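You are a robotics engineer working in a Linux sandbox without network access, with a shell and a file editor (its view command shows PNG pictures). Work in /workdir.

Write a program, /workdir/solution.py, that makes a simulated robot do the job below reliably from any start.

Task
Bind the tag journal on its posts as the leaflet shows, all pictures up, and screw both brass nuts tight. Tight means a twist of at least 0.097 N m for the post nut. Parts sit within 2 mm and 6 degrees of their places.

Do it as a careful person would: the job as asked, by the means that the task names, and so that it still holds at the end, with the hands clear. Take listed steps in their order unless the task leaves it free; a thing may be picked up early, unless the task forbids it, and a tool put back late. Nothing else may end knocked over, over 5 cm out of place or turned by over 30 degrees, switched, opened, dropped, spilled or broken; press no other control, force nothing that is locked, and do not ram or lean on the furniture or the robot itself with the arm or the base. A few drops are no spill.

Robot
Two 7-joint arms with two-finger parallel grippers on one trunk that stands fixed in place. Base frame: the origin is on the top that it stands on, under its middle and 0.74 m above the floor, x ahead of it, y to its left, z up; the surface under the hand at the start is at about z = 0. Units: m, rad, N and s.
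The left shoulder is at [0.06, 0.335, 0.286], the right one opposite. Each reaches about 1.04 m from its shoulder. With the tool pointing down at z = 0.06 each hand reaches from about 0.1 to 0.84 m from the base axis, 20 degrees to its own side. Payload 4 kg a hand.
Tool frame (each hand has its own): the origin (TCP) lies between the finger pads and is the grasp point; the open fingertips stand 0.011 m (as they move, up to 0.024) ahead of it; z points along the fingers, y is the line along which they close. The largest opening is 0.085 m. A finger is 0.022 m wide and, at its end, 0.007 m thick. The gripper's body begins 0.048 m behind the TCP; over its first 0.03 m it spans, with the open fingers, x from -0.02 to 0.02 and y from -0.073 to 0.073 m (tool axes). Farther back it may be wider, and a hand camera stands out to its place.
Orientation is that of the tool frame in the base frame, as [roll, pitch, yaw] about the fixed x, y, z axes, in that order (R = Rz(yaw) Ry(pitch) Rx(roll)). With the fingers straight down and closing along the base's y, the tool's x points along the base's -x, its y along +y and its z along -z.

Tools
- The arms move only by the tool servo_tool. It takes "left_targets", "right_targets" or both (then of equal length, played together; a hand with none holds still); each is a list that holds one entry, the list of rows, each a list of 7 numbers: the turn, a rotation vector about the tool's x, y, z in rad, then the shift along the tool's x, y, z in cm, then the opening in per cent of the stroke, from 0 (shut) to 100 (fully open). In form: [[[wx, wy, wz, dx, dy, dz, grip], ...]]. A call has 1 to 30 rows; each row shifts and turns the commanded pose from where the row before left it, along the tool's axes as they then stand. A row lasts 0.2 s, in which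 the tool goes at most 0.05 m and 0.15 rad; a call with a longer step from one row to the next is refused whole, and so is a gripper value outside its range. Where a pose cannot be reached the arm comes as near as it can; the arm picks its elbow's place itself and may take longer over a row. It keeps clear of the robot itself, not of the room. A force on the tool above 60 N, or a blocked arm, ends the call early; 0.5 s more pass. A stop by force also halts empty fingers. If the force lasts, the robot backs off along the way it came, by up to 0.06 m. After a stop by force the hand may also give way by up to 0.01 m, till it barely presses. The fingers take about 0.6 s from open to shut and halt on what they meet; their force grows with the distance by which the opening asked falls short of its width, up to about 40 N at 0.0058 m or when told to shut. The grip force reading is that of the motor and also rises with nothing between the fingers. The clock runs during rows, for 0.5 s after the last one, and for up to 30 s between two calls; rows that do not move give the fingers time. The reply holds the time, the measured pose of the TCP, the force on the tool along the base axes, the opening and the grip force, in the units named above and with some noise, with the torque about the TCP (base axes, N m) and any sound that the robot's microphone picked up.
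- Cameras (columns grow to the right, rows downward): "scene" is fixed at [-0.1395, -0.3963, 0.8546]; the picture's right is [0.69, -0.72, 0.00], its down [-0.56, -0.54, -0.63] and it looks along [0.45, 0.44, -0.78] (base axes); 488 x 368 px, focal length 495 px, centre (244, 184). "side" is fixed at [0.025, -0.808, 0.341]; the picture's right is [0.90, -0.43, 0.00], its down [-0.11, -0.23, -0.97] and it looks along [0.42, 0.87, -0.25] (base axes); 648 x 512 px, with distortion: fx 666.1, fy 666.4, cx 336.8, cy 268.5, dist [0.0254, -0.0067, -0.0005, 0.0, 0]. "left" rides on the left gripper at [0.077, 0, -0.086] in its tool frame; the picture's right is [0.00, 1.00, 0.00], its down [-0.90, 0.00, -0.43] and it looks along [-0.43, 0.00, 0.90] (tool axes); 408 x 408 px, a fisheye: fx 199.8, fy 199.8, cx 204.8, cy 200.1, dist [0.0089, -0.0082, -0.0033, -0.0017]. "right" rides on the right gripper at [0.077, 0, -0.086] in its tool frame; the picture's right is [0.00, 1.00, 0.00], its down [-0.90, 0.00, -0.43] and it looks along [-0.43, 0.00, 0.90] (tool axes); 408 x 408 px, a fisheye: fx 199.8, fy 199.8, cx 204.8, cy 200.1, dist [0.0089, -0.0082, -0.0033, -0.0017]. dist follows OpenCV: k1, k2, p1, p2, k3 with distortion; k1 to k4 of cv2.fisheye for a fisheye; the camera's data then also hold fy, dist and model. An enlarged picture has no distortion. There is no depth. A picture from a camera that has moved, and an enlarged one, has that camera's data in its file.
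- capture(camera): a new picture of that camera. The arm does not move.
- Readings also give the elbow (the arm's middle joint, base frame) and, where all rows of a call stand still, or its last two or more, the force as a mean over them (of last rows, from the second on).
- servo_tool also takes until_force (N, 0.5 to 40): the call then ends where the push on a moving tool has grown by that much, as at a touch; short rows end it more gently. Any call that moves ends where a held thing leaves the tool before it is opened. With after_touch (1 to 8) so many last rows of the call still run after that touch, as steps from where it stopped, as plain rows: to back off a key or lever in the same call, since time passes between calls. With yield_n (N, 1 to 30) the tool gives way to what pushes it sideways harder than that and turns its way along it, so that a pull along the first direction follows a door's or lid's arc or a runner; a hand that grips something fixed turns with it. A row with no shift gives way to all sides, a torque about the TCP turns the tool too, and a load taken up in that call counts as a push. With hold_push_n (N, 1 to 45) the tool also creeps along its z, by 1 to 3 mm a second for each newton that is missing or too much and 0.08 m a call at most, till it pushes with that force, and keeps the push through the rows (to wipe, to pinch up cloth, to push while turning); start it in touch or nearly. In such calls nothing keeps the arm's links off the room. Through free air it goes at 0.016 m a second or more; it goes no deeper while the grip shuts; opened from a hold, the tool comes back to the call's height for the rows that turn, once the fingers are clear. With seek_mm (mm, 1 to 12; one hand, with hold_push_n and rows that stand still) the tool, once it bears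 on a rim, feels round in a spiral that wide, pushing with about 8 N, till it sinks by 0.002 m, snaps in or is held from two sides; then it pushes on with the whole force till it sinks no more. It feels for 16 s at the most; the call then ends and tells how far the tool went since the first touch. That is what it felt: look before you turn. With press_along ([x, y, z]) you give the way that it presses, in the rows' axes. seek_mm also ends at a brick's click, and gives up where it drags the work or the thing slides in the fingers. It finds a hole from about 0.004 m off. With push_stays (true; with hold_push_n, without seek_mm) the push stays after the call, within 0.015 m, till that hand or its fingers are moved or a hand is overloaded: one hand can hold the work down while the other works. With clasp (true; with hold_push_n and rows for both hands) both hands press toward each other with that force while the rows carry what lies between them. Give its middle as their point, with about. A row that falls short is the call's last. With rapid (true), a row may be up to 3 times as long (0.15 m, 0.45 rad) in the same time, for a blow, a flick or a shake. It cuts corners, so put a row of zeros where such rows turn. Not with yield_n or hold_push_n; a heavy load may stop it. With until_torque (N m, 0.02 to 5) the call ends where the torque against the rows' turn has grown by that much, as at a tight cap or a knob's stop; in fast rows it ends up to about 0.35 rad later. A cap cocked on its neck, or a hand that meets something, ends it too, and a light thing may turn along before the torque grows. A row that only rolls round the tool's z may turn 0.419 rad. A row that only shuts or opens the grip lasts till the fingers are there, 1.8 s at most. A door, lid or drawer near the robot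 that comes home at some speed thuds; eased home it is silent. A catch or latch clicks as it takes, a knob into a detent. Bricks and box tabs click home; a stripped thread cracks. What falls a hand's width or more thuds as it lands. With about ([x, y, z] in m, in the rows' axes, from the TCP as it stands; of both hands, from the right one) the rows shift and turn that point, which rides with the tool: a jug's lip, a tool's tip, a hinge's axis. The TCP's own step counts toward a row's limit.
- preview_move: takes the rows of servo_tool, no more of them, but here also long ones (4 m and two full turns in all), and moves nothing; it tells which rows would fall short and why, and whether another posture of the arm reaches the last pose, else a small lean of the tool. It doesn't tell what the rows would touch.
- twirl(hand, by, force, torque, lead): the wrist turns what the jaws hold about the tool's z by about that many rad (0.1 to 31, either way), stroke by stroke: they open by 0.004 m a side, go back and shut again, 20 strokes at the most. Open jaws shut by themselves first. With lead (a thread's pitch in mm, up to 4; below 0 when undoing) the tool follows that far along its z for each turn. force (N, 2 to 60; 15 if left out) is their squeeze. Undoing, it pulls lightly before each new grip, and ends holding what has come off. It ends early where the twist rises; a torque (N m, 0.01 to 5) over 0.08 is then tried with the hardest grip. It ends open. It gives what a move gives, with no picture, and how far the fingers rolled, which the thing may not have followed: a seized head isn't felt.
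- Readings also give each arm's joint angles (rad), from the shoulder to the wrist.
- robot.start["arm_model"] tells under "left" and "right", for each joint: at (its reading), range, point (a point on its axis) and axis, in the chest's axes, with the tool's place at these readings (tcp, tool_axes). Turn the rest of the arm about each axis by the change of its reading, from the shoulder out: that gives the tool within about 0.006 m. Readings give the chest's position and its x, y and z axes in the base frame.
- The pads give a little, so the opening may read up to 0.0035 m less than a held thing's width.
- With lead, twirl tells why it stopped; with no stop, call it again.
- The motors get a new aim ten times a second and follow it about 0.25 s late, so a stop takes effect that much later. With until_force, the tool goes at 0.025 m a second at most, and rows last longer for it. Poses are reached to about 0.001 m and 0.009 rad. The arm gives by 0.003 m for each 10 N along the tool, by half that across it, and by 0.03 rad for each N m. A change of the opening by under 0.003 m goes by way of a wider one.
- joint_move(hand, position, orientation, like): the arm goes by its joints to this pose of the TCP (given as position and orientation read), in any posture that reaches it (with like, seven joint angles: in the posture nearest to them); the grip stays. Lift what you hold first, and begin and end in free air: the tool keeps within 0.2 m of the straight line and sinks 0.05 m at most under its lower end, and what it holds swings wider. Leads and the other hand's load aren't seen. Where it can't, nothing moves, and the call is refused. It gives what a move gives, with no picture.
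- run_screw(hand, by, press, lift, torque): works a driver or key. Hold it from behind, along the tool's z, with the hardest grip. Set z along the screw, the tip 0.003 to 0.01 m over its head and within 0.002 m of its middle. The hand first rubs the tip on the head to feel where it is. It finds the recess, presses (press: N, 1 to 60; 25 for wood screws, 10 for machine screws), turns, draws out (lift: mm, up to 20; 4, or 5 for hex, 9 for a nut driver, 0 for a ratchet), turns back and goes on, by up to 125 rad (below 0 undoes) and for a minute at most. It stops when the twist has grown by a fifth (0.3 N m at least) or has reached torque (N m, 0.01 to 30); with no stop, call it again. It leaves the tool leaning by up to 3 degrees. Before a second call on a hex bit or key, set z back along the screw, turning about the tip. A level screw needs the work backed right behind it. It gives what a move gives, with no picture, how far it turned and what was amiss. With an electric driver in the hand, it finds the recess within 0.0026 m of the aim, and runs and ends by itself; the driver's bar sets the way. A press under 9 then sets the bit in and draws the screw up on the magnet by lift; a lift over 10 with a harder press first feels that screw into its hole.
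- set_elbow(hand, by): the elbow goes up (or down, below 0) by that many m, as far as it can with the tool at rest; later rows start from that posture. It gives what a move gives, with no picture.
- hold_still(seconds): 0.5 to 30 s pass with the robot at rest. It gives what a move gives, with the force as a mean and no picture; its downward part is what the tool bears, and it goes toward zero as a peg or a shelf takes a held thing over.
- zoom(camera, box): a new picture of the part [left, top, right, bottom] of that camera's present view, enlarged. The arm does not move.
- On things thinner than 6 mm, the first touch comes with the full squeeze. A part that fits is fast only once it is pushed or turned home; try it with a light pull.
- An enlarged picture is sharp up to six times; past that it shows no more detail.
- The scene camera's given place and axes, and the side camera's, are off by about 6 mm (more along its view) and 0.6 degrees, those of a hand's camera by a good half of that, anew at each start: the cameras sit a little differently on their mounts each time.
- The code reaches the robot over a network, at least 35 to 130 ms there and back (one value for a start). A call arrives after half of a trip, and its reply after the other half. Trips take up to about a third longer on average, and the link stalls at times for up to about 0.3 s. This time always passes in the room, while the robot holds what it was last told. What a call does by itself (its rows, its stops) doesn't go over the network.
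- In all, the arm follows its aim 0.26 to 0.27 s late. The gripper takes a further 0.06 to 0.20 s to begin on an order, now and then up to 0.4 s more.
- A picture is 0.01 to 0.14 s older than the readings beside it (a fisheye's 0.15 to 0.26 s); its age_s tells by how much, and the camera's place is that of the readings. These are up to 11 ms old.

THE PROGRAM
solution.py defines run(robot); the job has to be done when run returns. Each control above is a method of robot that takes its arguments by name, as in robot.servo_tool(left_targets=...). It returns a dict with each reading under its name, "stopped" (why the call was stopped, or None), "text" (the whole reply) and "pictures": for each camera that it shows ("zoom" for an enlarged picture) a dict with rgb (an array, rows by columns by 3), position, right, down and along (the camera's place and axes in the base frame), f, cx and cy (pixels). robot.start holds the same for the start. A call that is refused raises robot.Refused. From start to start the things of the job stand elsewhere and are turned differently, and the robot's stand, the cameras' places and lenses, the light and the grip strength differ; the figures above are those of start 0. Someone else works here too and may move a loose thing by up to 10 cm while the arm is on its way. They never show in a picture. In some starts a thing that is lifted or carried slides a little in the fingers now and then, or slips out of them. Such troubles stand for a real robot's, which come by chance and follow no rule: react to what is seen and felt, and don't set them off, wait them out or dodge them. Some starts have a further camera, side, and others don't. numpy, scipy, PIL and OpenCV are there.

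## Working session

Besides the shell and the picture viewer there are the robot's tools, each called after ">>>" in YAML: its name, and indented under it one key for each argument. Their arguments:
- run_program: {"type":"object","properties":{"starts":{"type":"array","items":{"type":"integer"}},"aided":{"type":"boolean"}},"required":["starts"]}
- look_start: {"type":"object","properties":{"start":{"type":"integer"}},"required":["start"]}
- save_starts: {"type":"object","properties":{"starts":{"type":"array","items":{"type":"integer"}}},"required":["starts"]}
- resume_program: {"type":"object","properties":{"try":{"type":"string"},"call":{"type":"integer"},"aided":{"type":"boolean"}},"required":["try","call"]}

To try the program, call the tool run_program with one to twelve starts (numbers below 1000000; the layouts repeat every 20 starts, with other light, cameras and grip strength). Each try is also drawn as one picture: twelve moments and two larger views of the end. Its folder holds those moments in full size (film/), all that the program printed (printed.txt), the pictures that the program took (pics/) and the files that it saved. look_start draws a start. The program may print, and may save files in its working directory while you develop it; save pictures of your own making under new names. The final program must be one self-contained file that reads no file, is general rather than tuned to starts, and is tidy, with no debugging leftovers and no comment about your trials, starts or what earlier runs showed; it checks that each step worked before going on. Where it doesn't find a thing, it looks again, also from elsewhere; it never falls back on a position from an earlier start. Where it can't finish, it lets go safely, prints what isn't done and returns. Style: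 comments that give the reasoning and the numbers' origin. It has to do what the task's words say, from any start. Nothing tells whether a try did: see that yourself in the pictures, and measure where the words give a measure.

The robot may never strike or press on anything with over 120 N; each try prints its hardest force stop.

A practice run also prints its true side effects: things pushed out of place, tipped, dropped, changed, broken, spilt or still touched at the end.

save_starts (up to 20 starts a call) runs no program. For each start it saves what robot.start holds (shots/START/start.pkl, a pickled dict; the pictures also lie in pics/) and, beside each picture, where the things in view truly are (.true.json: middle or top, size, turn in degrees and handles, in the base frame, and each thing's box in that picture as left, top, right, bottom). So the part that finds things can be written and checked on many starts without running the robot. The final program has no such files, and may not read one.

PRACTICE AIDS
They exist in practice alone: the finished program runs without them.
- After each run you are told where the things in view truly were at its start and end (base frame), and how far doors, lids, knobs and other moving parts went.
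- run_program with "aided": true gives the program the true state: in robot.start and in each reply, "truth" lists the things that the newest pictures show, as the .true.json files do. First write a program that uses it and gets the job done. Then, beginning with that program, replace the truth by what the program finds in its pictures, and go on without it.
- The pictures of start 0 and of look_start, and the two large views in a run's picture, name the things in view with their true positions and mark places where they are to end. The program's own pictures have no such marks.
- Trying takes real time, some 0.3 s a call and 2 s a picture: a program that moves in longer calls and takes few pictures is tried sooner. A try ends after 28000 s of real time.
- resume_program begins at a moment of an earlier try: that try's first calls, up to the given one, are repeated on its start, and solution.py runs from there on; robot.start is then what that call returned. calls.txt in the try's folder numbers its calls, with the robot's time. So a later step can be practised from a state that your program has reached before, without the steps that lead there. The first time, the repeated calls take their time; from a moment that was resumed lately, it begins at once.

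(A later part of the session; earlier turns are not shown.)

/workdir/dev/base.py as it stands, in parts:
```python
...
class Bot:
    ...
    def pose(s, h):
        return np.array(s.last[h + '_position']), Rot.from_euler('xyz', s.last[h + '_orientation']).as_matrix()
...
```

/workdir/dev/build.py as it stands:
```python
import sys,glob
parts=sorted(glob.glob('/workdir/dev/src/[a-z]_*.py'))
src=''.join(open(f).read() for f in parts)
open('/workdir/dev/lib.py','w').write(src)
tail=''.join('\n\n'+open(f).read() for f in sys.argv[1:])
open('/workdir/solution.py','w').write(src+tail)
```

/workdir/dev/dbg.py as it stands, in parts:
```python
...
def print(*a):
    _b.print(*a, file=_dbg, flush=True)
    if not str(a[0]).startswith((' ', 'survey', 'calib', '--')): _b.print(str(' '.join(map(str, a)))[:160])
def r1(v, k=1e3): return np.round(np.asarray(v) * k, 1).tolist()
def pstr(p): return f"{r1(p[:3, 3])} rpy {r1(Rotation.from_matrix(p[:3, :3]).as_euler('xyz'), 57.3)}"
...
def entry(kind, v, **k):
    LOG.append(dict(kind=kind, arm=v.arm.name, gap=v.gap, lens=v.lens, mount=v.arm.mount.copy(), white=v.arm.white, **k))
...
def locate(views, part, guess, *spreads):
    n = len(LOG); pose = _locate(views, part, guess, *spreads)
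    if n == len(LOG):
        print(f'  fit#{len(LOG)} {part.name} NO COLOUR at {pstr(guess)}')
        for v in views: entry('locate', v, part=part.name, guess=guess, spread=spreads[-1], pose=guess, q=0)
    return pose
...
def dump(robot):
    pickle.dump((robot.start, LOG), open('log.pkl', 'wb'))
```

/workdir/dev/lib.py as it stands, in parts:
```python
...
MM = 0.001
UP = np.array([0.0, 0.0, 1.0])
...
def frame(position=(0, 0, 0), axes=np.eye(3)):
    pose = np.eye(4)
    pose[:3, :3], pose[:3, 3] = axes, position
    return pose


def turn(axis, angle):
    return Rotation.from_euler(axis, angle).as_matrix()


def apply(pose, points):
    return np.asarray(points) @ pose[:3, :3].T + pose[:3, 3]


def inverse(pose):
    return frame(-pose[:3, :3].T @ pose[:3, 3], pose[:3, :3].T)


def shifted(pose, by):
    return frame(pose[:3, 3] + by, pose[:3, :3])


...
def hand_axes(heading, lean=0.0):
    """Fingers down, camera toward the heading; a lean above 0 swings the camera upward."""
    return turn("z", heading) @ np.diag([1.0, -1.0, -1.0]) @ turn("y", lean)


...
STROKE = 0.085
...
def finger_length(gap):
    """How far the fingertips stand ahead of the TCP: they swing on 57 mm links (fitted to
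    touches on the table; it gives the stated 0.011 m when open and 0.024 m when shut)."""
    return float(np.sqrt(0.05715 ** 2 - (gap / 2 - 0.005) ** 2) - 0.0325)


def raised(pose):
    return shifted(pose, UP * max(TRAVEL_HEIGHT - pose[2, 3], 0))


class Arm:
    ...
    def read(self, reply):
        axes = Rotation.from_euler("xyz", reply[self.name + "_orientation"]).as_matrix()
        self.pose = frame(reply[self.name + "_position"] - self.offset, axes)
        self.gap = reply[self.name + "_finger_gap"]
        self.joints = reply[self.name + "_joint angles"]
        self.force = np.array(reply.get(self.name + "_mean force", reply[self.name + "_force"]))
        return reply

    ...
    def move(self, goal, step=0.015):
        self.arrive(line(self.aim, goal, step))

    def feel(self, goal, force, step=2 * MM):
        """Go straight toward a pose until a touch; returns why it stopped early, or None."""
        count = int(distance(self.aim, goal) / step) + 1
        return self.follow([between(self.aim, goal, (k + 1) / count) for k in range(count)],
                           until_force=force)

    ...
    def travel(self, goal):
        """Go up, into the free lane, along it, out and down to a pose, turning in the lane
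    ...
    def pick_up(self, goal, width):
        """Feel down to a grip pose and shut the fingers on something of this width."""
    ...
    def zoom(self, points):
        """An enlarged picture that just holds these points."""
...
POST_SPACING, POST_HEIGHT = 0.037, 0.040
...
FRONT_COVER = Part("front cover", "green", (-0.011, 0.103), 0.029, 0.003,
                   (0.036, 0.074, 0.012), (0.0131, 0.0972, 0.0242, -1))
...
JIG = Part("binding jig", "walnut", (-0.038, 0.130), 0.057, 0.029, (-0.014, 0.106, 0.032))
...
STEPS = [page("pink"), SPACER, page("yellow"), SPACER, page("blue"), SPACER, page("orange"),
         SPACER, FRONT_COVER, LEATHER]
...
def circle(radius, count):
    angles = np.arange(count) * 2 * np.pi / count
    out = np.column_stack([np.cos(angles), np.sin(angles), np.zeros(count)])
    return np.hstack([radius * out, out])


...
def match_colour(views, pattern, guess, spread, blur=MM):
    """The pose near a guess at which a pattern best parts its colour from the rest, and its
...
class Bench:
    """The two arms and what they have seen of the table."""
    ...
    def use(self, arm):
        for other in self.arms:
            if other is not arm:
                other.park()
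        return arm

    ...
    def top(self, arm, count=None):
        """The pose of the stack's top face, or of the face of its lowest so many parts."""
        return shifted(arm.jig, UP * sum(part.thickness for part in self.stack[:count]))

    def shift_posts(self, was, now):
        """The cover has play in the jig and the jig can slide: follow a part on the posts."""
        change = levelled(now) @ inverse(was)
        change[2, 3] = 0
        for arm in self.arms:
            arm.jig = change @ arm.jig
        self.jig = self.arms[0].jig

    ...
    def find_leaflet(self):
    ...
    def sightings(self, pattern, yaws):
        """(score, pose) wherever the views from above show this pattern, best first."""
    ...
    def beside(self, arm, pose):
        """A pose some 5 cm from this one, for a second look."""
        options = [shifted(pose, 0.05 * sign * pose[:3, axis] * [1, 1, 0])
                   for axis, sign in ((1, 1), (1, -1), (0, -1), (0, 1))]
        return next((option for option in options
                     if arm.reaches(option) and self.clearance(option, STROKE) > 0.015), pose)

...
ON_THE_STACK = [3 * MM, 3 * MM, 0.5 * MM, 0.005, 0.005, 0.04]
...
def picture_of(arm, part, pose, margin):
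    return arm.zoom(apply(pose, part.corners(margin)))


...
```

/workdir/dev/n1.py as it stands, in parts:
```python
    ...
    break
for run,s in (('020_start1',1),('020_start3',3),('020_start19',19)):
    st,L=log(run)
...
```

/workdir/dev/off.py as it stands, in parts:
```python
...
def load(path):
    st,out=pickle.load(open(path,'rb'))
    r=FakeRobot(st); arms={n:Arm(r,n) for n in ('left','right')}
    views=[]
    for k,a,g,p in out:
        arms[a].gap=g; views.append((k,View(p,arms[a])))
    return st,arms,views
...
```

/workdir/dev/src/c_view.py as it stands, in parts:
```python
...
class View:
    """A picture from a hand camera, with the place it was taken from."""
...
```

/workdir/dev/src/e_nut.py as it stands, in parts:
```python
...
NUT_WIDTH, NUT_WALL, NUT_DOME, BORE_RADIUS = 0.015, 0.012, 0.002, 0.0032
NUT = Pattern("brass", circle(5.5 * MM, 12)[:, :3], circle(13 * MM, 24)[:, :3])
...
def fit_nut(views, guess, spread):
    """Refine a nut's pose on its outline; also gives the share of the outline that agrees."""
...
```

```bash
cd /workdir/dev; sed -i 's/^NUT_WIDTH, NUT_WALL, NUT_DOME, BORE_RADIUS = .*/NUT_WIDTH, NUT_WALL, NUT_DOME, BORE_RADIUS = 0.0148, 0.0113, 0.002, 0.0032/' src/e_nut.py
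tail -5 ../runs/020_start1/calls.txt; tail -22 ../runs/020_start1/printed.txt | head -5; grep -v '^\.$' ../runs/020_start1/printed.txt | tail -30 | cut -c1-220
cat > restore.py <<'E'
class Proxy:
    def __init__(s, robot, st): s.robot, s.start = robot, st
    def __getattr__(s, k): return getattr(s.robot, k)
def restore(robot, run, count=10):
    st, L = pickle.load(open(f'/workdir/runs/{run}/log.pkl', 'rb'))
    bench = Bench(Proxy(robot, st))
    reply = robot.hold_still(seconds=0.5)
    for arm in bench.arms:
        e = [e for e in L if e['kind'] == 'calib' and e['arm'] == arm.name][-1]
        arm.mount = [x for x in L if x['arm'] == arm.name][-1]['mount']
        arm.jig = e['pose']
        if arm.jig[1, 0] < 0: arm.jig = arm.jig @ frame(2 * JIG.middle, turn('z', np.pi))
        arm.read(reply); arm.aim = arm.pose.copy(); arm.opening = arm.gap / STROKE * 100
        arm.parked = arm.pose[2, 3] > .3
    J = {e['arm']: e['guess'] for e in L if e['kind'] == 'locate' and e['part'] == 'front cover' and .05 < e['pose'][2, 3] < .065}
    for arm in bench.arms:
        g = list(J.values())[-1]
        if np.linalg.norm((arm.jig - g)[:2, 3]) > .03: arm.jig = arm.jig @ frame(2 * JIG.middle, turn('z', np.pi))
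    bench.jig = bench.arms[0].jig
    for arm in bench.arms: arm.lane = (0.2, apply(bench.jig, JIG.middle)[0] + 0.12)
    bench.stack = STEPS[:count]
    bench.views = []
    for e in [e for e in L if e['kind'] == 'tile'][:10]:
        arm = [a for a in bench.arms if a.name == e['arm']][0]; v = View(e['lens'], arm); v.gap = e['gap']; bench.views.append(v)
    bench.find_leaflet()
    return bench
def tr(reply):
    return [(t['name'][:8], t['centre'], t['yaw'], t['tilt']) for t in reply.get('truth', []) if t['name'] in ('post nut', 'binding jig', 'back cover', 'leather strip')]
E
cat > t_screw.py <<'E'
def run(robot):
    bench = restore(robot, '020_start1'); arm = bench.arms[0]
    try:
        bench.use(arm)
        seen = bench.sightings(NUT, [0.0]); print([(round(s, 2), r1(p[:3, 3])) for s, p in seen[:8]])
        guess = min((p for s, p in seen), key=lambda p: np.linalg.norm(p[:2, 3] - [.391, -.269]))
        axes = hand_axes(0.0); grip = frame(-UP * 2 * MM - axes[:, 2] * finger_length(NUT_WIDTH), axes)
        arm.opening = 27 / .85
        box = lambda p: p[:3, 3] + circle(.02, 4)[:, :3]
        arm.travel(bench.beside(arm, raised(guess @ grip))); v1 = arm.zoom(box(guess))
        arm.move(raised(guess @ grip)); v2 = arm.zoom(box(guess))
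        rough, sc = match_colour([v1, v2], NUT, guess, np.array([8 * MM] * 3 + [1e-4] * 3))
        nut, q = fit_nut([v1, v2], rough, np.array([5 * MM] * 3 + [1e-4] * 3)); print('nut', pstr(nut), q)
        nut = frame(nut[:3, 3])
        arm.travel(raised(nut @ grip)); arm.pick_up(nut @ grip, NUT_WIDTH)
        grip = inverse(nut) @ arm.pose; grip[1, 3] = 0
        post = apply(arm.jig, [0, POST_SPACING / 2, POST_HEIGHT])
        over = frame(post + UP * (NUT_WALL / 2 + .012))
        arm.travel(over @ grip)
        v = picture_of(arm, FRONT_COVER, bench.top(arm, 9), .012)
        now = locate([v], FRONT_COVER, bench.top(arm, 9), ON_THE_STACK)
        if now is not None: bench.shift_posts(bench.top(arm, 9), now)
        post = apply(arm.jig, [0, POST_SPACING / 2, POST_HEIGHT]); print('post', r1(post))
        held = arm.pose @ inverse(grip); v = arm.zoom(box(held)); entry('nut', v, c=held)
        h2, q = fit_nut([v], held, np.array([MM, MM, MM, .03, .03, 1e-4])); print('held', pstr(held), pstr(h2), q)
        over = frame(post + UP * (NUT_WALL / 2 + .005))
        arm.move(over @ grip)
        print('over', r1(apply(arm.pose @ inverse(grip), -UP * NUT_WALL / 2) - post))
        arm.feel(shifted(arm.aim, -UP * .013), 2, MM)
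        print('touch', r1(apply(arm.pose @ inverse(grip), -UP * NUT_WALL / 2) - post), arm.force)
        r = robot.zoom(camera='right', box=[150, 130, 260, 240]); print(tr(r))
        for k in range(2):
            r = robot.servo_tool(right_targets=[[[0, 0, 0.2, 0, 0, 0, 0]] * 8], hold_push_n=3); arm.read(r)
            print('roll', r['stopped'], r1(apply(arm.pose @ inverse(grip), -UP * NUT_WALL / 2) - post), arm.force, r['right_moment'], np.round(arm.joints[6], 2)); print(' ', r['text'][:600].replace('\n', ' | '))
            r = robot.zoom(camera='right', box=[150, 130, 260, 240]); print(tr(r))
            break
    except Trouble as t: print('GIVE UP', t)
    finally:
        dump(robot)
E
python3 build.py dbg.py restore.py t_screw.py
```

```text
248 608.4 s servo_tool
249 610.0 s servo_tool
250 612.4 s servo_tool
251 612.4 s zoom
252 612.7 s zoom
.
.
.
.
.
front cover
  fit#69+1 left front  q=1.00 [342.3, -68.3, 17.7] rpy [-0.6, 0.2, -89.9] | d [-2.4, -0.5, -1.3] rpy [-0.6, 0.2, 0.1]
  fit#70+2 left front  q=0.91 [342.4, -68.2, 17.7] rpy [-0.5, 0.3, -90.0] | d [-0.0, 0.1, -0.0] rpy [0.0, 0.1, -0.0]
    left [('until_force', 3)] stop=None at [342.4, -73.9, 28.5] aim-err [-0.1, -0.7, 0.1] goal [342.5, -73.3, 28.4] F [-0.1  0.2  0.5] gap 0.0697
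    gap asked 0.0000 got 0.0581 F [-0.03  0.14 -0.02] at [342.0, -73.2, 31.3] aim-err [-0.5, 0.0, -0.2]
  fit#72+1 left front  q=0.76 [245.3, 142.1, 82.0] rpy [0.5, -0.1, -89.5] | d [-0.2, 0.2, 0.6] rpy [0.6, -0.1, 0.5]
    left [('until_force', 3)] stop=None at [245.3, 136.7, 71.3] aim-err [-0.1, 0.1, 0.3] goal [245.4, 136.5, 70.9] F [ 1.2 -0.2  1.7] gap 0.0581
    gap asked 0.0681 got 0.0681 F [ 0.02 -0.05  0.12] at [245.3, 136.7, 71.2] aim-err [-0.1, 0.1, 0.2]
  fit#73+1 left front  q=0.74 [245.2, 141.8, 57.6] rpy [-0.3, -0.5, -90.0] | d [0.0, -0.1, -1.1] rpy [-0.3, -0.5, -0.1]
leather strip
  fit#74+1 left leathe q=0.82 [217.4, -249.6, 11.5] rpy [4.0, -8.6, 90.7] | d [2.1, 3.3, -7.5] rpy [4.0, -8.6, 0.7]
  fit#75+2 left leathe q=0.53 [219.3, -251.0, 16.7] rpy [-1.5, -0.8, 89.8] | d [-0.6, -1.4, 5.5] rpy [-5.7, 7.7, -1.4]
  fit#77+2 left leathe q=0.53 [219.2, -251.0, 16.6] rpy [-1.5, -0.7, 89.8] | d [-0.6, -1.4, 5.4] rpy [-5.6, 7.8, -1.4]
  fit#79+1 left leathe q=0.67 [223.7, -246.0, 6.7] rpy [-0.0, 0.0, 90.3] | d [1.8, 30.7, -12.3] rpy [-0.0, 0.0, 15.3]
  fit#80+2 left leathe q=0.45 [219.6, -251.0, 17.5] rpy [-2.5, -0.8, 90.1] | d [-4.9, 4.1, 10.8] rpy [-2.5, -0.9, -0.2]
  fit#82+2 left leathe q=0.43 [219.6, -251.0, 17.5] rpy [-2.6, -1.3, 90.1] | d [-5.0, 4.1, 10.8] rpy [-2.5, -1.3, -0.2]
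  fit#84+1 left leathe q=0.53 [207.3, -250.0, 12.1] rpy [-5.3, -0.7, 89.2] | d [0.7, -19.4, -6.9] rpy [-5.3, -0.7, -15.8]
  fit#85+1 left leathe q=0.83 [220.2, -251.2, 18.1] rpy [-0.4, -1.1, 89.9] | d [-3.8, -31.5, -0.9] rpy [-0.4, -1.1, -15.1]
  fit#86+2 left leathe q=0.55 [220.1, -251.3, 17.8] rpy [-0.9, -10.1, 90.0] | d [-0.1, 0.1, -0.2] rpy [-0.4, -9.0, 0.0]
  fit#88+2 left leathe q=0.76 [220.0, -251.2, 17.8] rpy [-1.4, -8.0, 90.0] | d [0.0, 0.1, -0.2] rpy [-1.0, -6.9, -0.0]
    left [('until_force', 3)] stop=None at [219.7, -253.9, 35.6] aim-err [0.1, -0.1, -0.7] goal [219.6, -253.8, 36.2] F [-0.1 -0.3  0.3] gap 0.0256
    gap asked 0.0000 got 0.0144 F [ 0.02 -0.11  0.06] at [219.8, -253.9, 36.5] aim-err [0.2, -0.1, -0.3]
  fit#90+1 left leathe q=0.98 [244.6, 142.6, 82.1] rpy [1.5, 7.6, 89.9] | d [0.5, 0.4, 0.2] rpy [1.6, 7.9, -0.1]
    left [('until_force', 3)] stop=11 (left hand): TOUCH at [244.8, 138.1, 84.3] aim-err [-0.4, -0.5, 0.0] goal [245.2, 138.6, 79.3] F [0.2 0.1 0.9] gap 0.0144
    gap asked 0.0244 got 0.0247 F [0.24 0.36 1.39] at [244.9, 138.1, 84.6] aim-err [-0.3, -0.5, 0.3]
  fit#91+1 left front  q=0.61 [244.9, 141.8, 58.5] rpy [1.1, 0.1, -89.8] | d [0.0, -0.3, -0.2] rpy [1.1, 0.1, 0.2]
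  fit#92+1 left leathe q=0.75 [243.9, 141.9, 60.5] rpy [-6.2, 0.1, -88.9] | d [-0.2, -1.0, -1.2] rpy [-6.2, 0.1, 0.9]


10 []
```

>>> resume_program:
  try: "020_start1"
  call: 252
  aided: true

```text
start 1: the program ran to its end; ended at 661 s after 22 calls; force stops 0; side effects: tj nut is still touched; picture: runs/022_start1/film.png
truly, at the start (base frame, m): page block middle [0.22, 0.302, 0.019], turned -89.0 degrees; spacer strip middle [0.22, -0.068, 0.018], turned -90.0 degrees; page block middle [0.342, 0.448, 0.019], turned -89.0 degrees; spacer strip middle [0.22, -0.114, 0.018], turned -90.0 degrees; page block middle [0.218, 0.446, 0.019], turned -89.0 degrees; spacer strip middle [0.22, -0.16, 0.018], turned -90.0 degrees; page block middle [0.344, 0.304, 0.019], turned -89.0 degrees; spacer strip middle [0.22, -0.206, 0.018], turned -90.0 degrees; front cover middle [0.342, -0.115, 0.018], turned -90.0 degrees; leather strip middle [0.22, -0.252, 0.018], turned -90.0 degrees; post nut middle [0.139, -0.038, 0.007], turned 65.0 degrees; post nut middle [0.391, -0.269, 0.015], turned -173.0 degrees; spacer board middle [0.28, -0.16, 0.008], turned -90.0 degrees; leaflet middle [0.535, 0.108, 0.133], turned -89.0 degrees; back cover middle [0.245, 0.095, 0.048], turned -90.0 degrees; binding jig middle [0.245, 0.095, 0.014], turned -90.0 degrees
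truly, at the end (base frame, m): page block middle [0.244, 0.092, 0.032], turned -90.0 degrees; spacer strip middle [0.245, 0.142, 0.048], turned -90.0 degrees; page block middle [0.244, 0.092, 0.039], turned -90.0 degrees; spacer strip middle [0.244, 0.142, 0.034], turned -90.0 degrees; page block middle [0.244, 0.092, 0.046], turned -90.0 degrees; spacer strip middle [0.245, 0.142, 0.041], turned -90.0 degrees; page block middle [0.244, 0.092, 0.053], turned -90.0 degrees; spacer strip middle [0.244, 0.142, 0.055], turned -90.0 degrees; front cover middle [0.244, 0.096, 0.058], turned -90.0 degrees; leather strip middle [0.245, 0.142, 0.061], turned -90.0 degrees; post nut middle [0.139, -0.038, 0.007], turned 65.0 degrees; post nut middle [0.263, 0.142, 0.074], turned 96.0 degrees; back cover middle [0.245, 0.096, 0.048], turned -90.0 degrees; binding jig middle [0.245, 0.095, 0.014], turned -90.0 degrees; page board middle [0.281, 0.375, 0.008], turned -89.0 degrees; leaflet middle [0.535, 0.108, 0.133], turned -89.0 degrees
[(0.82, [390.4, -271.8, 19.0]), (0.79, [148.8, -43.7, 19.0]), (0.63, [490.4, 173.3, 19.0]), (0.61, [476.4, -2.7, 19.0]), (0.58, [204.4, 143.3, 19.0]), (0.57, [2
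nut [391.4, -269.7, 15.2] rpy [0.0, -0.0, -0.0] 0.9895833333333334
post [263.9, 141.3, 69.7]
held [262.3, 140.1, 87.1] rpy [0.0, 0.0, 0.0] [262.5, 140.0, 86.7] rpy [1.6, -0.6, -0.0] 0.84375
over [-1.0, -0.1, 5.0]
touch [-1.1, -0.3, -0.7] [0.5 0.9 0.3]
[('leather ', [0.244, 0.142, 0.061], -90.0, 0), ('post nut', [0.139, -0.038, 0.007], 65.0, 0), ('post nut', [0.263, 0.142, 0.074], -172.0, 0), ('back cov', [0.2
roll None [-0.9, -0.1, -1.0] [ 0.1 -1.4  3.4] [-0.03, 0.03, 0.0] -2.62
[('leather ', [0.245, 0.142, 0.061], -90.0, 0), ('post nut', [0.139, -0.038, 0.007], 65.0, 0), ('post nut', [0.263, 0.142, 0.074], 96.0, 0), ('back cov', [0.245
```

```bash
cd /workdir; cat runs/022_start1/debug.txt | cut -c1-700; tail -4 runs/022_start1/calls.txt; cd dev; cat > t_tw.py <<'E'
def run(robot):
    def show(r):
        print(r['stopped'], r1(r['right_position']), r['right_finger_gap'], r['right_force'], r['right_moment'], np.round(r['right_joint angles'][6], 2), r['time'])
        print(' ', r['text'].replace('\n', ' | '))
        print(tr(robot.zoom(camera='right', box=[120, 100, 290, 270]))[-4:])
    show(robot.hold_still(seconds=.5))
    for k in range(4):
        r = robot.twirl(hand='right', by=6.28, force=15, torque=0.13, lead=1.0)
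        show(r)
E
python3 build.py dbg.py restore.py t_tw.py
```

```text
[(0.82, [390.4, -271.8, 19.0]), (0.79, [148.8, -43.7, 19.0]), (0.63, [490.4, 173.3, 19.0]), (0.61, [476.4, -2.7, 19.0]), (0.58, [204.4, 143.3, 19.0]), (0.57, [272.4, 135.3, 19.0]), (0.5, [456.8, 18.3, 19.0]), (0.49, [328.4, 251.3, 19.0])]
nut [391.4, -269.7, 15.2] rpy [0.0, -0.0, -0.0] 0.9895833333333334
    right [('until_force', 3)] stop=None at [391.6, -270.1, 37.0] aim-err [0.1, -0.4, -0.1] goal [391.4, -269.7, 37.2] F [ 0.3 -0.9 -0.5] gap 0.0271
    gap asked 0.0000 got 0.0147 F [ 0.05 -0.1   0.11] at [391.8, -270.1, 37.1] aim-err [0.3, -0.4, -0.6]
  fit#0+1 right front  q=0.58 [245.4, 141.2, 60.7] rpy [0.2, -0.3, -89.7] | d [-0.8, 0.4, -0.0] rpy [0.2, -0.3, 0.3]
post [263.9, 141.3, 69.7]
held [262.3, 140.1, 87.1] rpy [0.0, 0.0, 0.0] [262.5, 140.0, 86.7] rpy [1.6, -0.6, -0.0] 0.84375
over [-1.0, -0.1, 5.0]
    right [('until_force', 2)] stop=8 (right hand): TOUCH at [263.2, 141.0, 96.6] aim-err [-0.8, -0.2, 0.0] goal [264.0, 141.2, 89.4] F [0.5 0.9 0.3] gap 0.0147
touch [-1.1, -0.3, -0.7] [0.5 0.9 0.3]
[('leather ', [0.244, 0.142, 0.061], -90.0, 0), ('post nut', [0.139, -0.038, 0.007], 65.0, 0), ('post nut', [0.263, 0.142, 0.074], -172.0, 0), ('back cov', [0.244, 0.095, 0.048], -90.0, 0), ('binding ', [0.245, 0.095, 0.014], -90.0, 0)]
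roll None [-0.9, -0.1, -1.0] [ 0.1 -1.4  3.4] [-0.03, 0.03, 0.0] -2.62
  time: 661.1 | left_position: [0.3799, 0.4795, 0.3401] | left_orientation: [-3.14, 0.003, 0.002] | left_force: [0.4, 0.6, 1.7] | left_moment: [0.0, -0.01, 0.0] | left_finger_gap: 0.0249 | left_finger_force: 0.0 | left_joint angles: [-0.417, 0.106, 0.024, 1.639, 0.0, 1.4, 0.44] | left_elbow: [0.1007, 0.3545, 0.7023] | right_position: [0.263, 0.1411, 0.0955] | right_orientation: [-3.14, 0.004, -1.594] | right_force: [0.1, -1.4, 3.4] | right_moment: [-0.03, 0.03, 0.0] | right_finger_gap: 0.0147 | right_finger_force: 22.8 | right_joint angles: [1.283, 0.703, 0.199, 1.576, -0.168, 0.876, -2.616] | right_elbow: [0.1429, -0.0696, 0.
[('leather ', [0.245, 0.142, 0.061], -90.0, 0), ('post nut', [0.139, -0.038, 0.007], 65.0, 0), ('post nut', [0.263, 0.142, 0.074], 96.0, 0), ('back cov', [0.245, 0.096, 0.048], -90.0, 0), ('binding ', [0.245, 0.095, 0.014], -90.0, 0)]
271 658.1 s servo_tool
272 658.1 s zoom
273 661.1 s servo_tool
274 661.2 s zoom
```

>>> resume_program:
  try: "022_start1"
  call: 274
  aided: true

```text
start 1: the program ran to its end; ended at 787 s after 10 calls; force stops 0; side effects: none; picture: runs/023_start1/film.png
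truly, at the start (base frame, m): page block middle [0.22, 0.302, 0.019], turned -89.0 degrees; spacer strip middle [0.22, -0.068, 0.018], turned -90.0 degrees; page block middle [0.342, 0.448, 0.019], turned -89.0 degrees; spacer strip middle [0.22, -0.114, 0.018], turned -90.0 degrees; page block middle [0.218, 0.446, 0.019], turned -89.0 degrees; spacer strip middle [0.22, -0.16, 0.018], turned -90.0 degrees; page block middle [0.344, 0.304, 0.019], turned -89.0 degrees; spacer strip middle [0.22, -0.206, 0.018], turned -90.0 degrees; front cover middle [0.342, -0.115, 0.018], turned -90.0 degrees; leather strip middle [0.22, -0.252, 0.018], turned -90.0 degrees; post nut middle [0.139, -0.038, 0.007], turned 65.0 degrees; post nut middle [0.391, -0.269, 0.015], turned -173.0 degrees; spacer board middle [0.28, -0.16, 0.008], turned -90.0 degrees; leaflet middle [0.535, 0.108, 0.133], turned -89.0 degrees; back cover middle [0.245, 0.095, 0.048], turned -90.0 degrees; binding jig middle [0.245, 0.095, 0.014], turned -90.0 degrees
truly, at the end (base frame, m): page block middle [0.244, 0.091, 0.032], turned -90.0 degrees; page block middle [0.244, 0.091, 0.039], turned -91.0 degrees; page block middle [0.244, 0.091, 0.046], turned -90.0 degrees; page block middle [0.244, 0.091, 0.053], turned -90.0 degrees; front cover middle [0.244, 0.094, 0.058], turned -90.0 degrees; leather strip middle [0.245, 0.141, 0.061], turned -91.0 degrees; post nut middle [0.139, -0.038, 0.007], turned 65.0 degrees; post nut middle [0.263, 0.141, 0.071], turned 106.0 degrees; back cover middle [0.245, 0.095, 0.048], turned -90.0 degrees; binding jig middle [0.245, 0.095, 0.014], turned -90.0 degrees; page board middle [0.281, 0.375, 0.008], turned -89.0 degrees; leaflet middle [0.535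, 0.108, 0.133], turned -89.0 degrees; spacer board middle [0.28, -0.16, 0.008], turned -90.0 degrees
None [263.4, 141.3, 95.4] 0.0147 [-0.6, -0.7, 2.7] [-0.06, 0.03, 0.02] -2.62 662.3
[('post nut', [0.139, -0.038, 0.007], 65.0, 0), ('post nut', [0.263, 0.142, 0.074], 96.0, 0), ('back cov', [0.245, 0.096, 0.048], -90.0, 0), ('binding ', [0.245
None [263.6, 141.4, 94.0] 0.0227 [0.6, -0.1, 0.4] [0.0, 0.04, -0.01] -2.47 693.2
[('post nut', [0.139, -0.038, 0.007], 65.0, 0), ('post nut', [0.264, 0.141, 0.073], 97.0, 0), ('back cov', [0.245, 0.095, 0.048], -90.0, 0), ('binding ', [0.245
None [263.5, 141.2, 93.5] 0.0227 [0.1, 0.1, -0.3] [-0.01, -0.02, 0.0] -2.46 724.5
[('post nut', [0.139, -0.038, 0.007], 65.0, 0), ('post nut', [0.264, 0.141, 0.072], 98.0, 0), ('back cov', [0.245, 0.095, 0.048], -90.0, 0), ('binding ', [0.245
None [262.2, 141.1, 93.4] 0.0227 [-0.4, 1.3, -0.1] [0.02, -0.02, 0.02] -2.45 755.5
[('post nut', [0.139, -0.038, 0.007], 65.0, 0), ('post nut', [0.263, 0.141, 0.072], 101.0, 0), ('back cov', [0.244, 0.095, 0.048], -90.0, 0), ('binding ', [0.24
None [262.6, 139.9, 92.8] 0.0227 [-0.5, -0.1, 0.2] [0.01, 0.02, -0.02] -2.44 786.8
[('post nut', [0.139, -0.038, 0.007], 65.0, 0), ('post nut', [0.263, 0.141, 0.071], 106.0, 0), ('back cov', [0.245, 0.095, 0.048], -90.0, 0), ('binding ', [0.24
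```

```bash
cd /workdir; cat runs/023_start1/debug.txt | sed 's/left_position.*right_finger_gap/.../' | cut -c1-900
```

```text
None [263.4, 141.3, 95.4] 0.0147 [-0.6, -0.7, 2.7] [-0.06, 0.03, 0.02] -2.62 662.3
  time: 662.3 | ...: 0.0147 | right_finger_force: 22.9 | right_joint angles: [1.283, 0.703, 0.199, 1.576, -0.168, 0.876, -2.616] | right_elbow: [0.1435, -0.069, 0.6066] | chest position: [-0.0001, 0.0002, 0.2857] | chest axes: [[1.0, 0.0, 0.0], [0.0, 1.0, 0.0], [0.0, 0.0, 1.0]]
[('post nut', [0.139, -0.038, 0.007], 65.0, 0), ('post nut', [0.263, 0.142, 0.074], 96.0, 0), ('back cov', [0.245, 0.096, 0.048], -90.0, 0), ('binding ', [0.245, 0.095, 0.014], -90.0, 0)]
None [263.6, 141.4, 94.0] 0.0227 [0.6, -0.1, 0.4] [0.0, 0.04, -0.01] -2.47 693.2
  time: 693.2 | ...: 0.0227 | right_finger_force: 0.1 | right_joint angles: [1.41, 0.724, 0.41, 1.585, -0.346, 0.899, -2.47] | right_elbow: [0.1099, -0.0542, 0.5994] | chest position: [-0.0001, 0.0002, 0.2857] | chest axes: [[1.0, 0.0, 0.0], [0.0, 1.0, 0.0], [0.0, 0.0, 1.0]] | fingers rolled: 6.283 | strokes: 3
[('post nut', [0.139, -0.038, 0.007], 65.0, 0), ('post nut', [0.264, 0.141, 0.073], 97.0, 0), ('back cov', [0.245, 0.095, 0.048], -90.0, 0), ('binding ', [0.245, 0.095, 0.014], -90.0, 0)]
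None [263.5, 141.2, 93.5] 0.0227 [0.1, 0.1, -0.3] [-0.01, -0.02, 0.0] -2.46 724.5
  time: 724.5 | ...: 0.0227 | right_finger_force: 0.0 | right_joint angles: [1.433, 0.73, 0.442, 1.585, -0.361, 0.904, -2.459] | right_elbow: [0.1035, -0.0508, 0.5974] | chest position: [-0.0001, 0.0002, 0.2857] | chest axes: [[1.0, 0.0, 0.0], [0.0, 1.0, 0.0], [0.0, 0.0, 1.0]] | fingers rolled: 6.283 | strokes: 3
[('post nut', [0.139, -0.038, 0.007], 65.0, 0), ('post nut', [0.264, 0.141, 0.072], 98.0, 0), ('back cov', [0.245, 0.095, 0.048], -90.0, 0), ('binding ', [0.245, 0.095, 0.014], -90.0, 0)]
None [262.2, 141.1, 93.4] 0.0227 [-0.4, 1.3, -0.1] [0.02, -0.02, 0.02] -2.45 755.5
  time: 755.5 | ...: 0.0227 | right_finger_force: 0.0 | right_joint angles: [1.447, 0.728, 0.457, 1.597, -0.374, 0.892, -2.447] | right_elbow: [0.1019, -0.0511, 0.5969] | chest position: [-0.0001, 0.0002, 0.2857] | chest axes: [[1.0, 0.0, 0.0], [0.0, 1.0, 0.0], [0.0, 0.0, 1.0]] | fingers rolled: 6.283 | strokes: 3
[('post nut', [0.139, -0.038, 0.007], 65.0, 0), ('post nut', [0.263, 0.141, 0.072], 101.0, 0), ('back cov', [0.244, 0.095, 0.048], -90.0, 0), ('binding ', [0.245, 0.095, 0.014], -90.0, 0)]
None [262.6, 139.9, 92.8] 0.0227 [-0.5, -0.1, 0.2] [0.01, 0.02, -0.02] -2.44 786.8
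  time: 786.8 | ...: 0.0227 | right_finger_force: 0.0 | right_joint angles: [1.454, 0.73, 0.466, 1.599, -0.375, 0.892, -2.435] | right_elbow: [0.0961, -0.0491, 0.5991] | chest position: [-0.0001, 0.0002, 0.2857] | chest axes: [[1.0, 0.0, 0.0], [0.0, 1.0, 0.0], [0.0, 0.0, 1.0]] | fingers rolled: 6.283 | strokes: 3
[('post nut', [0.139, -0.038, 0.007], 65.0, 0), ('post nut', [0.263, 0.141, 0.071], 106.0, 0), ('back cov', [0.245, 0.095, 0.048], -90.0, 0), ('binding ', [0.245, 0.095, 0.014], -90.0, 0)]
```

```bash
cd /workdir; tail -2 runs/023_start1/calls.txt; cd dev; cat > t_tw.py <<'E'
def run(robot):
    def show(r):
        print(' ', r['stopped'], r1(r['right_position']), r['right_finger_gap'], r['right_force'], r['right_moment'], np.round(r['right_joint angles'][6], 2), r['time'])
        print(' ', r['text'].split('chest axes')[-1].replace('\n', ' | '), [k for k in r if not k.startswith(('left', 'right', 'chest'))])
        print(' ', tr(robot.zoom(camera='right', box=[120, 100, 290, 270]))[-4:])
    t = _time.time()
    show(robot.twirl(hand='right', by=31, force=15, torque=0.13, lead=0.8))
    show(robot.twirl(hand='right', by=2, force=15, torque=0.13, lead=0.8))
E
python3 build.py dbg.py restore.py t_tw.py
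```

```text
283 786.8 s twirl
284 786.9 s zoom
```

>>> resume_program:
  try: "023_start1"
  call: 284
  aided: true

```text
start 1: the program ran to its end; ended at 862 s after 4 calls; force stops 0; side effects: none; picture: runs/024_start1/film.png
truly, at the start (base frame, m): page block middle [0.22, 0.302, 0.019], turned -89.0 degrees; spacer strip middle [0.22, -0.068, 0.018], turned -90.0 degrees; page block middle [0.342, 0.448, 0.019], turned -89.0 degrees; spacer strip middle [0.22, -0.114, 0.018], turned -90.0 degrees; page block middle [0.218, 0.446, 0.019], turned -89.0 degrees; spacer strip middle [0.22, -0.16, 0.018], turned -90.0 degrees; page block middle [0.344, 0.304, 0.019], turned -89.0 degrees; spacer strip middle [0.22, -0.206, 0.018], turned -90.0 degrees; front cover middle [0.342, -0.115, 0.018], turned -90.0 degrees; leather strip middle [0.22, -0.252, 0.018], turned -90.0 degrees; post nut middle [0.139, -0.038, 0.007], turned 65.0 degrees; post nut middle [0.391, -0.269, 0.015], turned -173.0 degrees; spacer board middle [0.28, -0.16, 0.008], turned -90.0 degrees; leaflet middle [0.535, 0.108, 0.133], turned -89.0 degrees; back cover middle [0.245, 0.095, 0.048], turned -90.0 degrees; binding jig middle [0.245, 0.095, 0.014], turned -90.0 degrees
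truly, at the end (base frame, m): page block middle [0.245, 0.091, 0.032], turned -90.0 degrees; spacer strip middle [0.245, 0.141, 0.048], turned -90.0 degrees; page block middle [0.245, 0.091, 0.039], turned -90.0 degrees; spacer strip middle [0.245, 0.14, 0.034], turned -90.0 degrees; page block middle [0.245, 0.091, 0.046], turned -90.0 degrees; spacer strip middle [0.245, 0.141, 0.041], turned -90.0 degrees; page block middle [0.245, 0.091, 0.053], turned -90.0 degrees; front cover middle [0.245, 0.095, 0.058], turned -90.0 degrees; leather strip middle [0.245, 0.141, 0.061], turned -91.0 degrees; post nut middle [0.139, -0.038, 0.007], turned 65.0 degrees; post nut middle [0.264, 0.141, 0.069], turned 172.0 degrees; back cover middle [0.245, 0.094, 0.047], turned -90.0 degrees; binding jig middle [0.245, 0.095, 0.014], turned -90.0 degrees; page board middle [0.281, 0.375, 0.008], turned -89.0 degrees; leaflet middle [0.535, 0.108, 0.133], turned -89.0 degrees; spacer board middle [0.28, -0.16, 0.008], turned -90.0 degrees
```

```bash
cd /workdir; cat runs/024_start1/debug.txt | cut -c1-900; cat runs/024_start1/printed.txt | tail
```

```text
  the twist at the wrist rose to the torque asked for [263.3, 140.2, 92.9] 0.0225 [-0.1, 0.3, -0.1] [-0.03, 0.02, 0.01] -0.89 850.9
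  : [[1.0, 0.0, 0.0], [0.0, 1.0, 0.0], [0.0, 0.0, 1.0]] | fingers rolled: 11.362 | strokes: 6 | stopped: the twist at the wrist rose to the torque asked for ['stopped', 'text', 'time', 'fingers rolled', 'strokes', 'truth', 'pictures']
  [('post nut', [0.139, -0.038, 0.007], 65.0, 0), ('post nut', [0.264, 0.14, 0.069], 177.0, 0), ('back cov', [0.245, 0.094, 0.047], -90.0, 0), ('binding ', [0.245, 0.095, 0.014], -90.0, 0)]
  the twist at the wrist rose to the torque asked for [263.3, 140.1, 92.8] 0.0225 [-0.9, -0.4, -0.1] [-0.01, -0.02, 0.02] -0.98 861.8
  : [[1.0, 0.0, 0.0], [0.0, 1.0, 0.0], [0.0, 0.0, 1.0]] | fingers rolled: 0.035 | strokes: 2 | stopped: the twist at the wrist rose to the torque asked for ['stopped', 'text', 'time', 'fingers rolled', 'strokes', 'truth', 'pictures']
  [('post nut', [0.139, -0.038, 0.007], 65.0, 0), ('post nut', [0.264, 0.141, 0.069], 172.0, 0), ('back cov', [0.245, 0.094, 0.047], -90.0, 0), ('binding ', [0.245, 0.095, 0.014], -90.0, 0)]
```

```bash
cd /workdir/dev; cat > t_tw.py <<'E'
def run(robot):
    def meas(n=8):
        R = [robot.hold_still(seconds=.5) for _ in range(n)]
        m = np.array([r['right_moment'] for r in R]); return np.round(m.mean(0), 3), np.round(m[:, 2].std(), 3), np.round(np.mean([r['right_force'] for r in R], 0), 1), np.round(np.degrees(R[-1]['right_orientation'][2]), 1), R[-1]['right_finger_force']
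    def T(): return [(t[0][:4], t[1], t[2]) for t in tr(robot.zoom(camera='right', box=[120, 100, 290, 270])) if t[1][1] > 0 and t[0][0] in 'pb']
    r = robot.twirl(hand='right', by=31, force=15, torque=0.13, lead=0.8); print(' ', r['stopped'], r['fingers rolled'], T())
    print('  open', meas(16))
    r = robot.servo_tool(right_targets=[[[0, 0, 0, 0, 0, 0, 0]] * 4]); print(' ', [k for k in r if 'right' in k])
    print('  shut', meas())
    for k in range(14):
        r = robot.servo_tool(right_targets=[[[0, 0, 0.02 if k < 6 else .06, 0, 0, 0, 0]] + [[0] * 7] * 2])
        print(' ', k, r['stopped'], meas(6), T() if k % 2 else '', r['text'].split('1.0]]')[-1].replace('\n', '|'))
E
python3 build.py dbg.py restore.py t_tw.py
```

```text
(no output)
```

>>> resume_program:
  try: "023_start1"
  call: 284
  aided: true

```text
start 1: the program ran to its end; ended at 985 s after 132 calls; force stops 0; side effects: tj nut is still touched; picture: runs/025_start1/film.png
truly, at the start (base frame, m): page block middle [0.22, 0.302, 0.019], turned -89.0 degrees; spacer strip middle [0.22, -0.068, 0.018], turned -90.0 degrees; page block middle [0.342, 0.448, 0.019], turned -89.0 degrees; spacer strip middle [0.22, -0.114, 0.018], turned -90.0 degrees; page block middle [0.218, 0.446, 0.019], turned -89.0 degrees; spacer strip middle [0.22, -0.16, 0.018], turned -90.0 degrees; page block middle [0.344, 0.304, 0.019], turned -89.0 degrees; spacer strip middle [0.22, -0.206, 0.018], turned -90.0 degrees; front cover middle [0.342, -0.115, 0.018], turned -90.0 degrees; leather strip middle [0.22, -0.252, 0.018], turned -90.0 degrees; post nut middle [0.139, -0.038, 0.007], turned 65.0 degrees; post nut middle [0.391, -0.269, 0.015], turned -173.0 degrees; spacer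 board middle [0.28, -0.16, 0.008], turned -90.0 degrees; leaflet middle [0.535, 0.108, 0.133], turned -89.0 degrees; back cover middle [0.245, 0.095, 0.048], turned -90.0 degrees; binding jig middle [0.245, 0.095, 0.014], turned -90.0 degrees
truly, at the end (base frame, m): page block middle [0.244, 0.091, 0.032], turned -91.0 degrees; spacer strip middle [0.246, 0.141, 0.048], turned -91.0 degrees; page block middle [0.245, 0.091, 0.039], turned -91.0 degrees; spacer strip middle [0.245, 0.14, 0.034], turned -91.0 degrees; page block middle [0.244, 0.091, 0.046], turned -91.0 degrees; spacer strip middle [0.246, 0.141, 0.041], turned -91.0 degrees; page block middle [0.245, 0.091, 0.053], turned -91.0 degrees; front cover middle [0.244, 0.095, 0.058], turned -91.0 degrees; leather strip middle [0.246, 0.141, 0.061], turned -91.0 degrees; post nut middle [0.139, -0.038, 0.007], turned 65.0 degrees; post nut middle [0.264, 0.14, 0.069], turned 170.0 degrees; back cover middle [0.245, 0.095, 0.047], turned -91.0 degrees; binding jig middle [0.245, 0.095, 0.014], turned -90.0 degrees; page board middle [0.281, 0.375, 0.008], turned -89.0 degrees; leaflet middle [0.535, 0.108, 0.133], turned -89.0 degrees; spacer board middle [0.28, -0.16, 0.008], turned -90.0 degrees
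```

```bash
cd /workdir; sed 's/np.float64//g; s/array//g' runs/025_start1/debug.txt | cut -c1-400; cat runs/025_start1/printed.txt | tail
```

```text
  the twist at the wrist rose to the torque asked for 11.362 [('post', [0.264, 0.14, 0.069], 177.0), ('back', [0.245, 0.094, 0.047], -90.0), ('bind', [0.245, 0.095, 0.014], -90.0)]
  open (([ 0.005, -0.005, -0.001]), (0.021), ([-0. ,  0.1, -0.1]), (18.1), 0.1)
  ['right_position', 'right_orientation', 'right_force', 'right_mean force', 'right_moment', 'right_finger_gap', 'right_finger_force', 'right_joint angles', 'right_elbow', "right joints allow a turn about the tool's z of"]
  shut (([-0.006, -0.003,  0.014]), (0.015), ([ 0.3,  0.1, -0. ]), (18.2), 22.8)
  0 None (([-0.008, -0.013,  0.023]), (0.017), ([ 0.2, -0.1, -0. ]), (17.0), 22.8)  
  1 None (([0.002, 0.002, 0.04 ]), (0.017), ([-0.3,  0.1, -0.2]), (15.9), 22.9) [('post', [0.264, 0.14, 0.069], 176.0), ('back', [0.245, 0.095, 0.047], -91.0), ('bind', [0.245, 0.095, 0.014], -90.0)] 
  2 None (([-0.002,  0.005,  0.035]), (0.02), ([ 0., -0., -0.]), (14.8), 22.9)  
  3 None (([-0.005, -0.003,  0.057]), (0.014), ([0.1, 0.1, 0.1]), (13.4), 22.5) [('post', [0.264, 0.14, 0.069], 174.0), ('back', [0.245, 0.095, 0.047], -91.0), ('bind', [0.245, 0.095, 0.014], -90.0)] 
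  4 None (([0.002, 0.008, 0.045]), (0.026), ([-0.1,  0.1,  0.1]), (12.5), 22.8)  
  5 None (([-0.005,  0.   ,  0.053]), (0.009), ([ 0.3, -0.3,  0.1]), (11.0), 22.8) [('post', [0.264, 0.14, 0.069], 173.0), ('back', [0.245, 0.095, 0.047], -91.0), ('bind', [0.245, 0.095, 0.014], -90.0)] 
  6 None (([-0.007, -0.01 ,  0.045]), (0.019), ([0.3, 0.2, 0.4]), (7.9), 22.8)  
  7 None (([ 0.013, -0.002,  0.033]), (0.027), ([ 0.2, -0.1,  0. ]), (4.3), 23.1) [('post', [0.264, 0.14, 0.069], 172.0), ('back', [0.245, 0.095, 0.047], -91.0), ('bind', [0.245, 0.095, 0.014], -90.0)] 
  8 None (([-0.012,  0.003,  0.048]), (0.028), ([-0.5,  0.1,  0.3]), (1.1), 22.5)  
  9 None (([ 0.002, -0.003,  0.033]), (0.023), ([-0.5, -0.2,  0.2]), (-2.6), 22.7) [('post', [0.264, 0.14, 0.069], 171.0), ('back', [0.245, 0.095, 0.047], -91.0), ('bind', [0.245, 0.095, 0.014], -90.0)] 
  10 None (([0.007, 0.012, 0.037]), (0.005), ([-0.1, -0. , -0.1]), (-5.9), 23.1)  
  11 None (([-0.013,  0.012,  0.01 ]), (0.021), ([-0.1,  0.4, -0.2]), (-9.5), 23.0) [('post', [0.264, 0.14, 0.069], 170.0), ('back', [0.245, 0.095, 0.047], -91.0), ('bind', [0.245, 0.095, 0.014], -90.0)] 
  12 None (([-0.01 ,  0.003,  0.033]), (0.026), ([-0.4,  0.1,  0.2]), (-12.8), 23.3)  
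  13 None (([-0.012, -0.003,  0.023]), (0.022), ([0.6, 0.1, 0. ]), (-16.3), 23.2) [('post', [0.264, 0.14, 0.069], 170.0), ('back', [0.245, 0.095, 0.047], -91.0), ('bind', [0.245, 0.095, 0.014], -90.0)] 
```

```bash
cd /workdir; ls -l --time-style=full-iso runs/025_start1 runs/024_start1 | cut -c30-; ls -l --time-style=full-iso runs/025_start1/pics | cut -c30- | sed -n '2p;$p'; cd dev; cat > t_tw.py <<'E'
def run(robot):
    def T(): return [(t[0][:4], t[1], t[2]) for t in tr(robot.zoom(camera='right', box=[120, 100, 290, 270])) if t[1][1] > 0 and t[0][0] in 'pb']
    for tq in (0.05, 0.08, 0.1, 0.13, 0.13, 0.16, 0.16, 0.2, 0.2, 0.25, 0.3, 0.4):
        t = _time.time()
        r = robot.twirl(hand='right', by=31 if tq < .06 else 1.5, force=15, torque=tq, lead=0.8); print(' ', tq, r['text'].split('1.0]]')[-1].replace('\n', '|'), T(), r['time'])
E
python3 build.py dbg.py restore.py t_tw.py
```

```text
939 1970-01-01 00:00:00.000000000 +0000 calls.txt
116 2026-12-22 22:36:42.690125570 +0000 debug.txt
096 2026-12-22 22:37:03.946126347 +0000 film
196 1970-01-01 00:00:00.000000000 +0000 film.png
096 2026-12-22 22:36:42.683401079 +0000 pics
  0 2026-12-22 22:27:27.805484732 +0000 printed.txt
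278 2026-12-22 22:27:27.274234104 +0000 solution.py



52 1970-01-01 00:00:00.000000000 +0000 calls.txt
49 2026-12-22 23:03:12.358183671 +0000 debug.txt
96 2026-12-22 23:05:16.438188206 +0000 film
62 1970-01-01 00:00:00.000000000 +0000 film.png
96 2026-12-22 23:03:12.354624847 +0000 pics
 0 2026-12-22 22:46:26.918146923 +0000 printed.txt
22 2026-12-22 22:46:26.313792882 +0000 solution.py
99 1970-01-01 00:00:00.000000000 +0000 333_zoom.json
94 1970-01-01 00:00:00.000000000 +0000 468_zoom.png
```

>>> resume_program:
  try: "023_start1"
  call: 284
  aided: true

```text
start 1: the program ran to its end; ended at 1010 s after 24 calls; force stops 0; side effects: none; picture: runs/026_start1/film.png
truly, at the start (base frame, m): page block middle [0.22, 0.302, 0.019], turned -89.0 degrees; spacer strip middle [0.22, -0.068, 0.018], turned -90.0 degrees; page block middle [0.342, 0.448, 0.019], turned -89.0 degrees; spacer strip middle [0.22, -0.114, 0.018], turned -90.0 degrees; page block middle [0.218, 0.446, 0.019], turned -89.0 degrees; spacer strip middle [0.22, -0.16, 0.018], turned -90.0 degrees; page block middle [0.344, 0.304, 0.019], turned -89.0 degrees; spacer strip middle [0.22, -0.206, 0.018], turned -90.0 degrees; front cover middle [0.342, -0.115, 0.018], turned -90.0 degrees; leather strip middle [0.22, -0.252, 0.018], turned -90.0 degrees; post nut middle [0.139, -0.038, 0.007], turned 65.0 degrees; post nut middle [0.391, -0.269, 0.015], turned -173.0 degrees; spacer board middle [0.28, -0.16, 0.008], turned -90.0 degrees; leaflet middle [0.535, 0.108, 0.133], turned -89.0 degrees; back cover middle [0.245, 0.095, 0.048], turned -90.0 degrees; binding jig middle [0.245, 0.095, 0.014], turned -90.0 degrees
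truly, at the end (base frame, m): page block middle [0.244, 0.091, 0.032], turned -91.0 degrees; page block middle [0.245, 0.091, 0.039], turned -92.0 degrees; page block middle [0.245, 0.091, 0.046], turned -91.0 degrees; page block middle [0.245, 0.091, 0.053], turned -91.0 degrees; front cover middle [0.245, 0.095, 0.058], turned -92.0 degrees; leather strip middle [0.246, 0.141, 0.061], turned -92.0 degrees; post nut middle [0.139, -0.038, 0.007], turned 65.0 degrees; post nut middle [0.264, 0.14, 0.069], turned 162.0 degrees; back cover middle [0.245, 0.095, 0.047], turned -91.0 degrees; binding jig middle [0.245, 0.095, 0.014], turned -90.0 degrees; page board middle [0.281, 0.375, 0.008], turned -89.0 degrees; leaflet middle [0.535, 0.108, 0.133], turned -89.0 degrees; spacer board middle [0.28, -0.16, 0.008], turned -90.0 degrees
```

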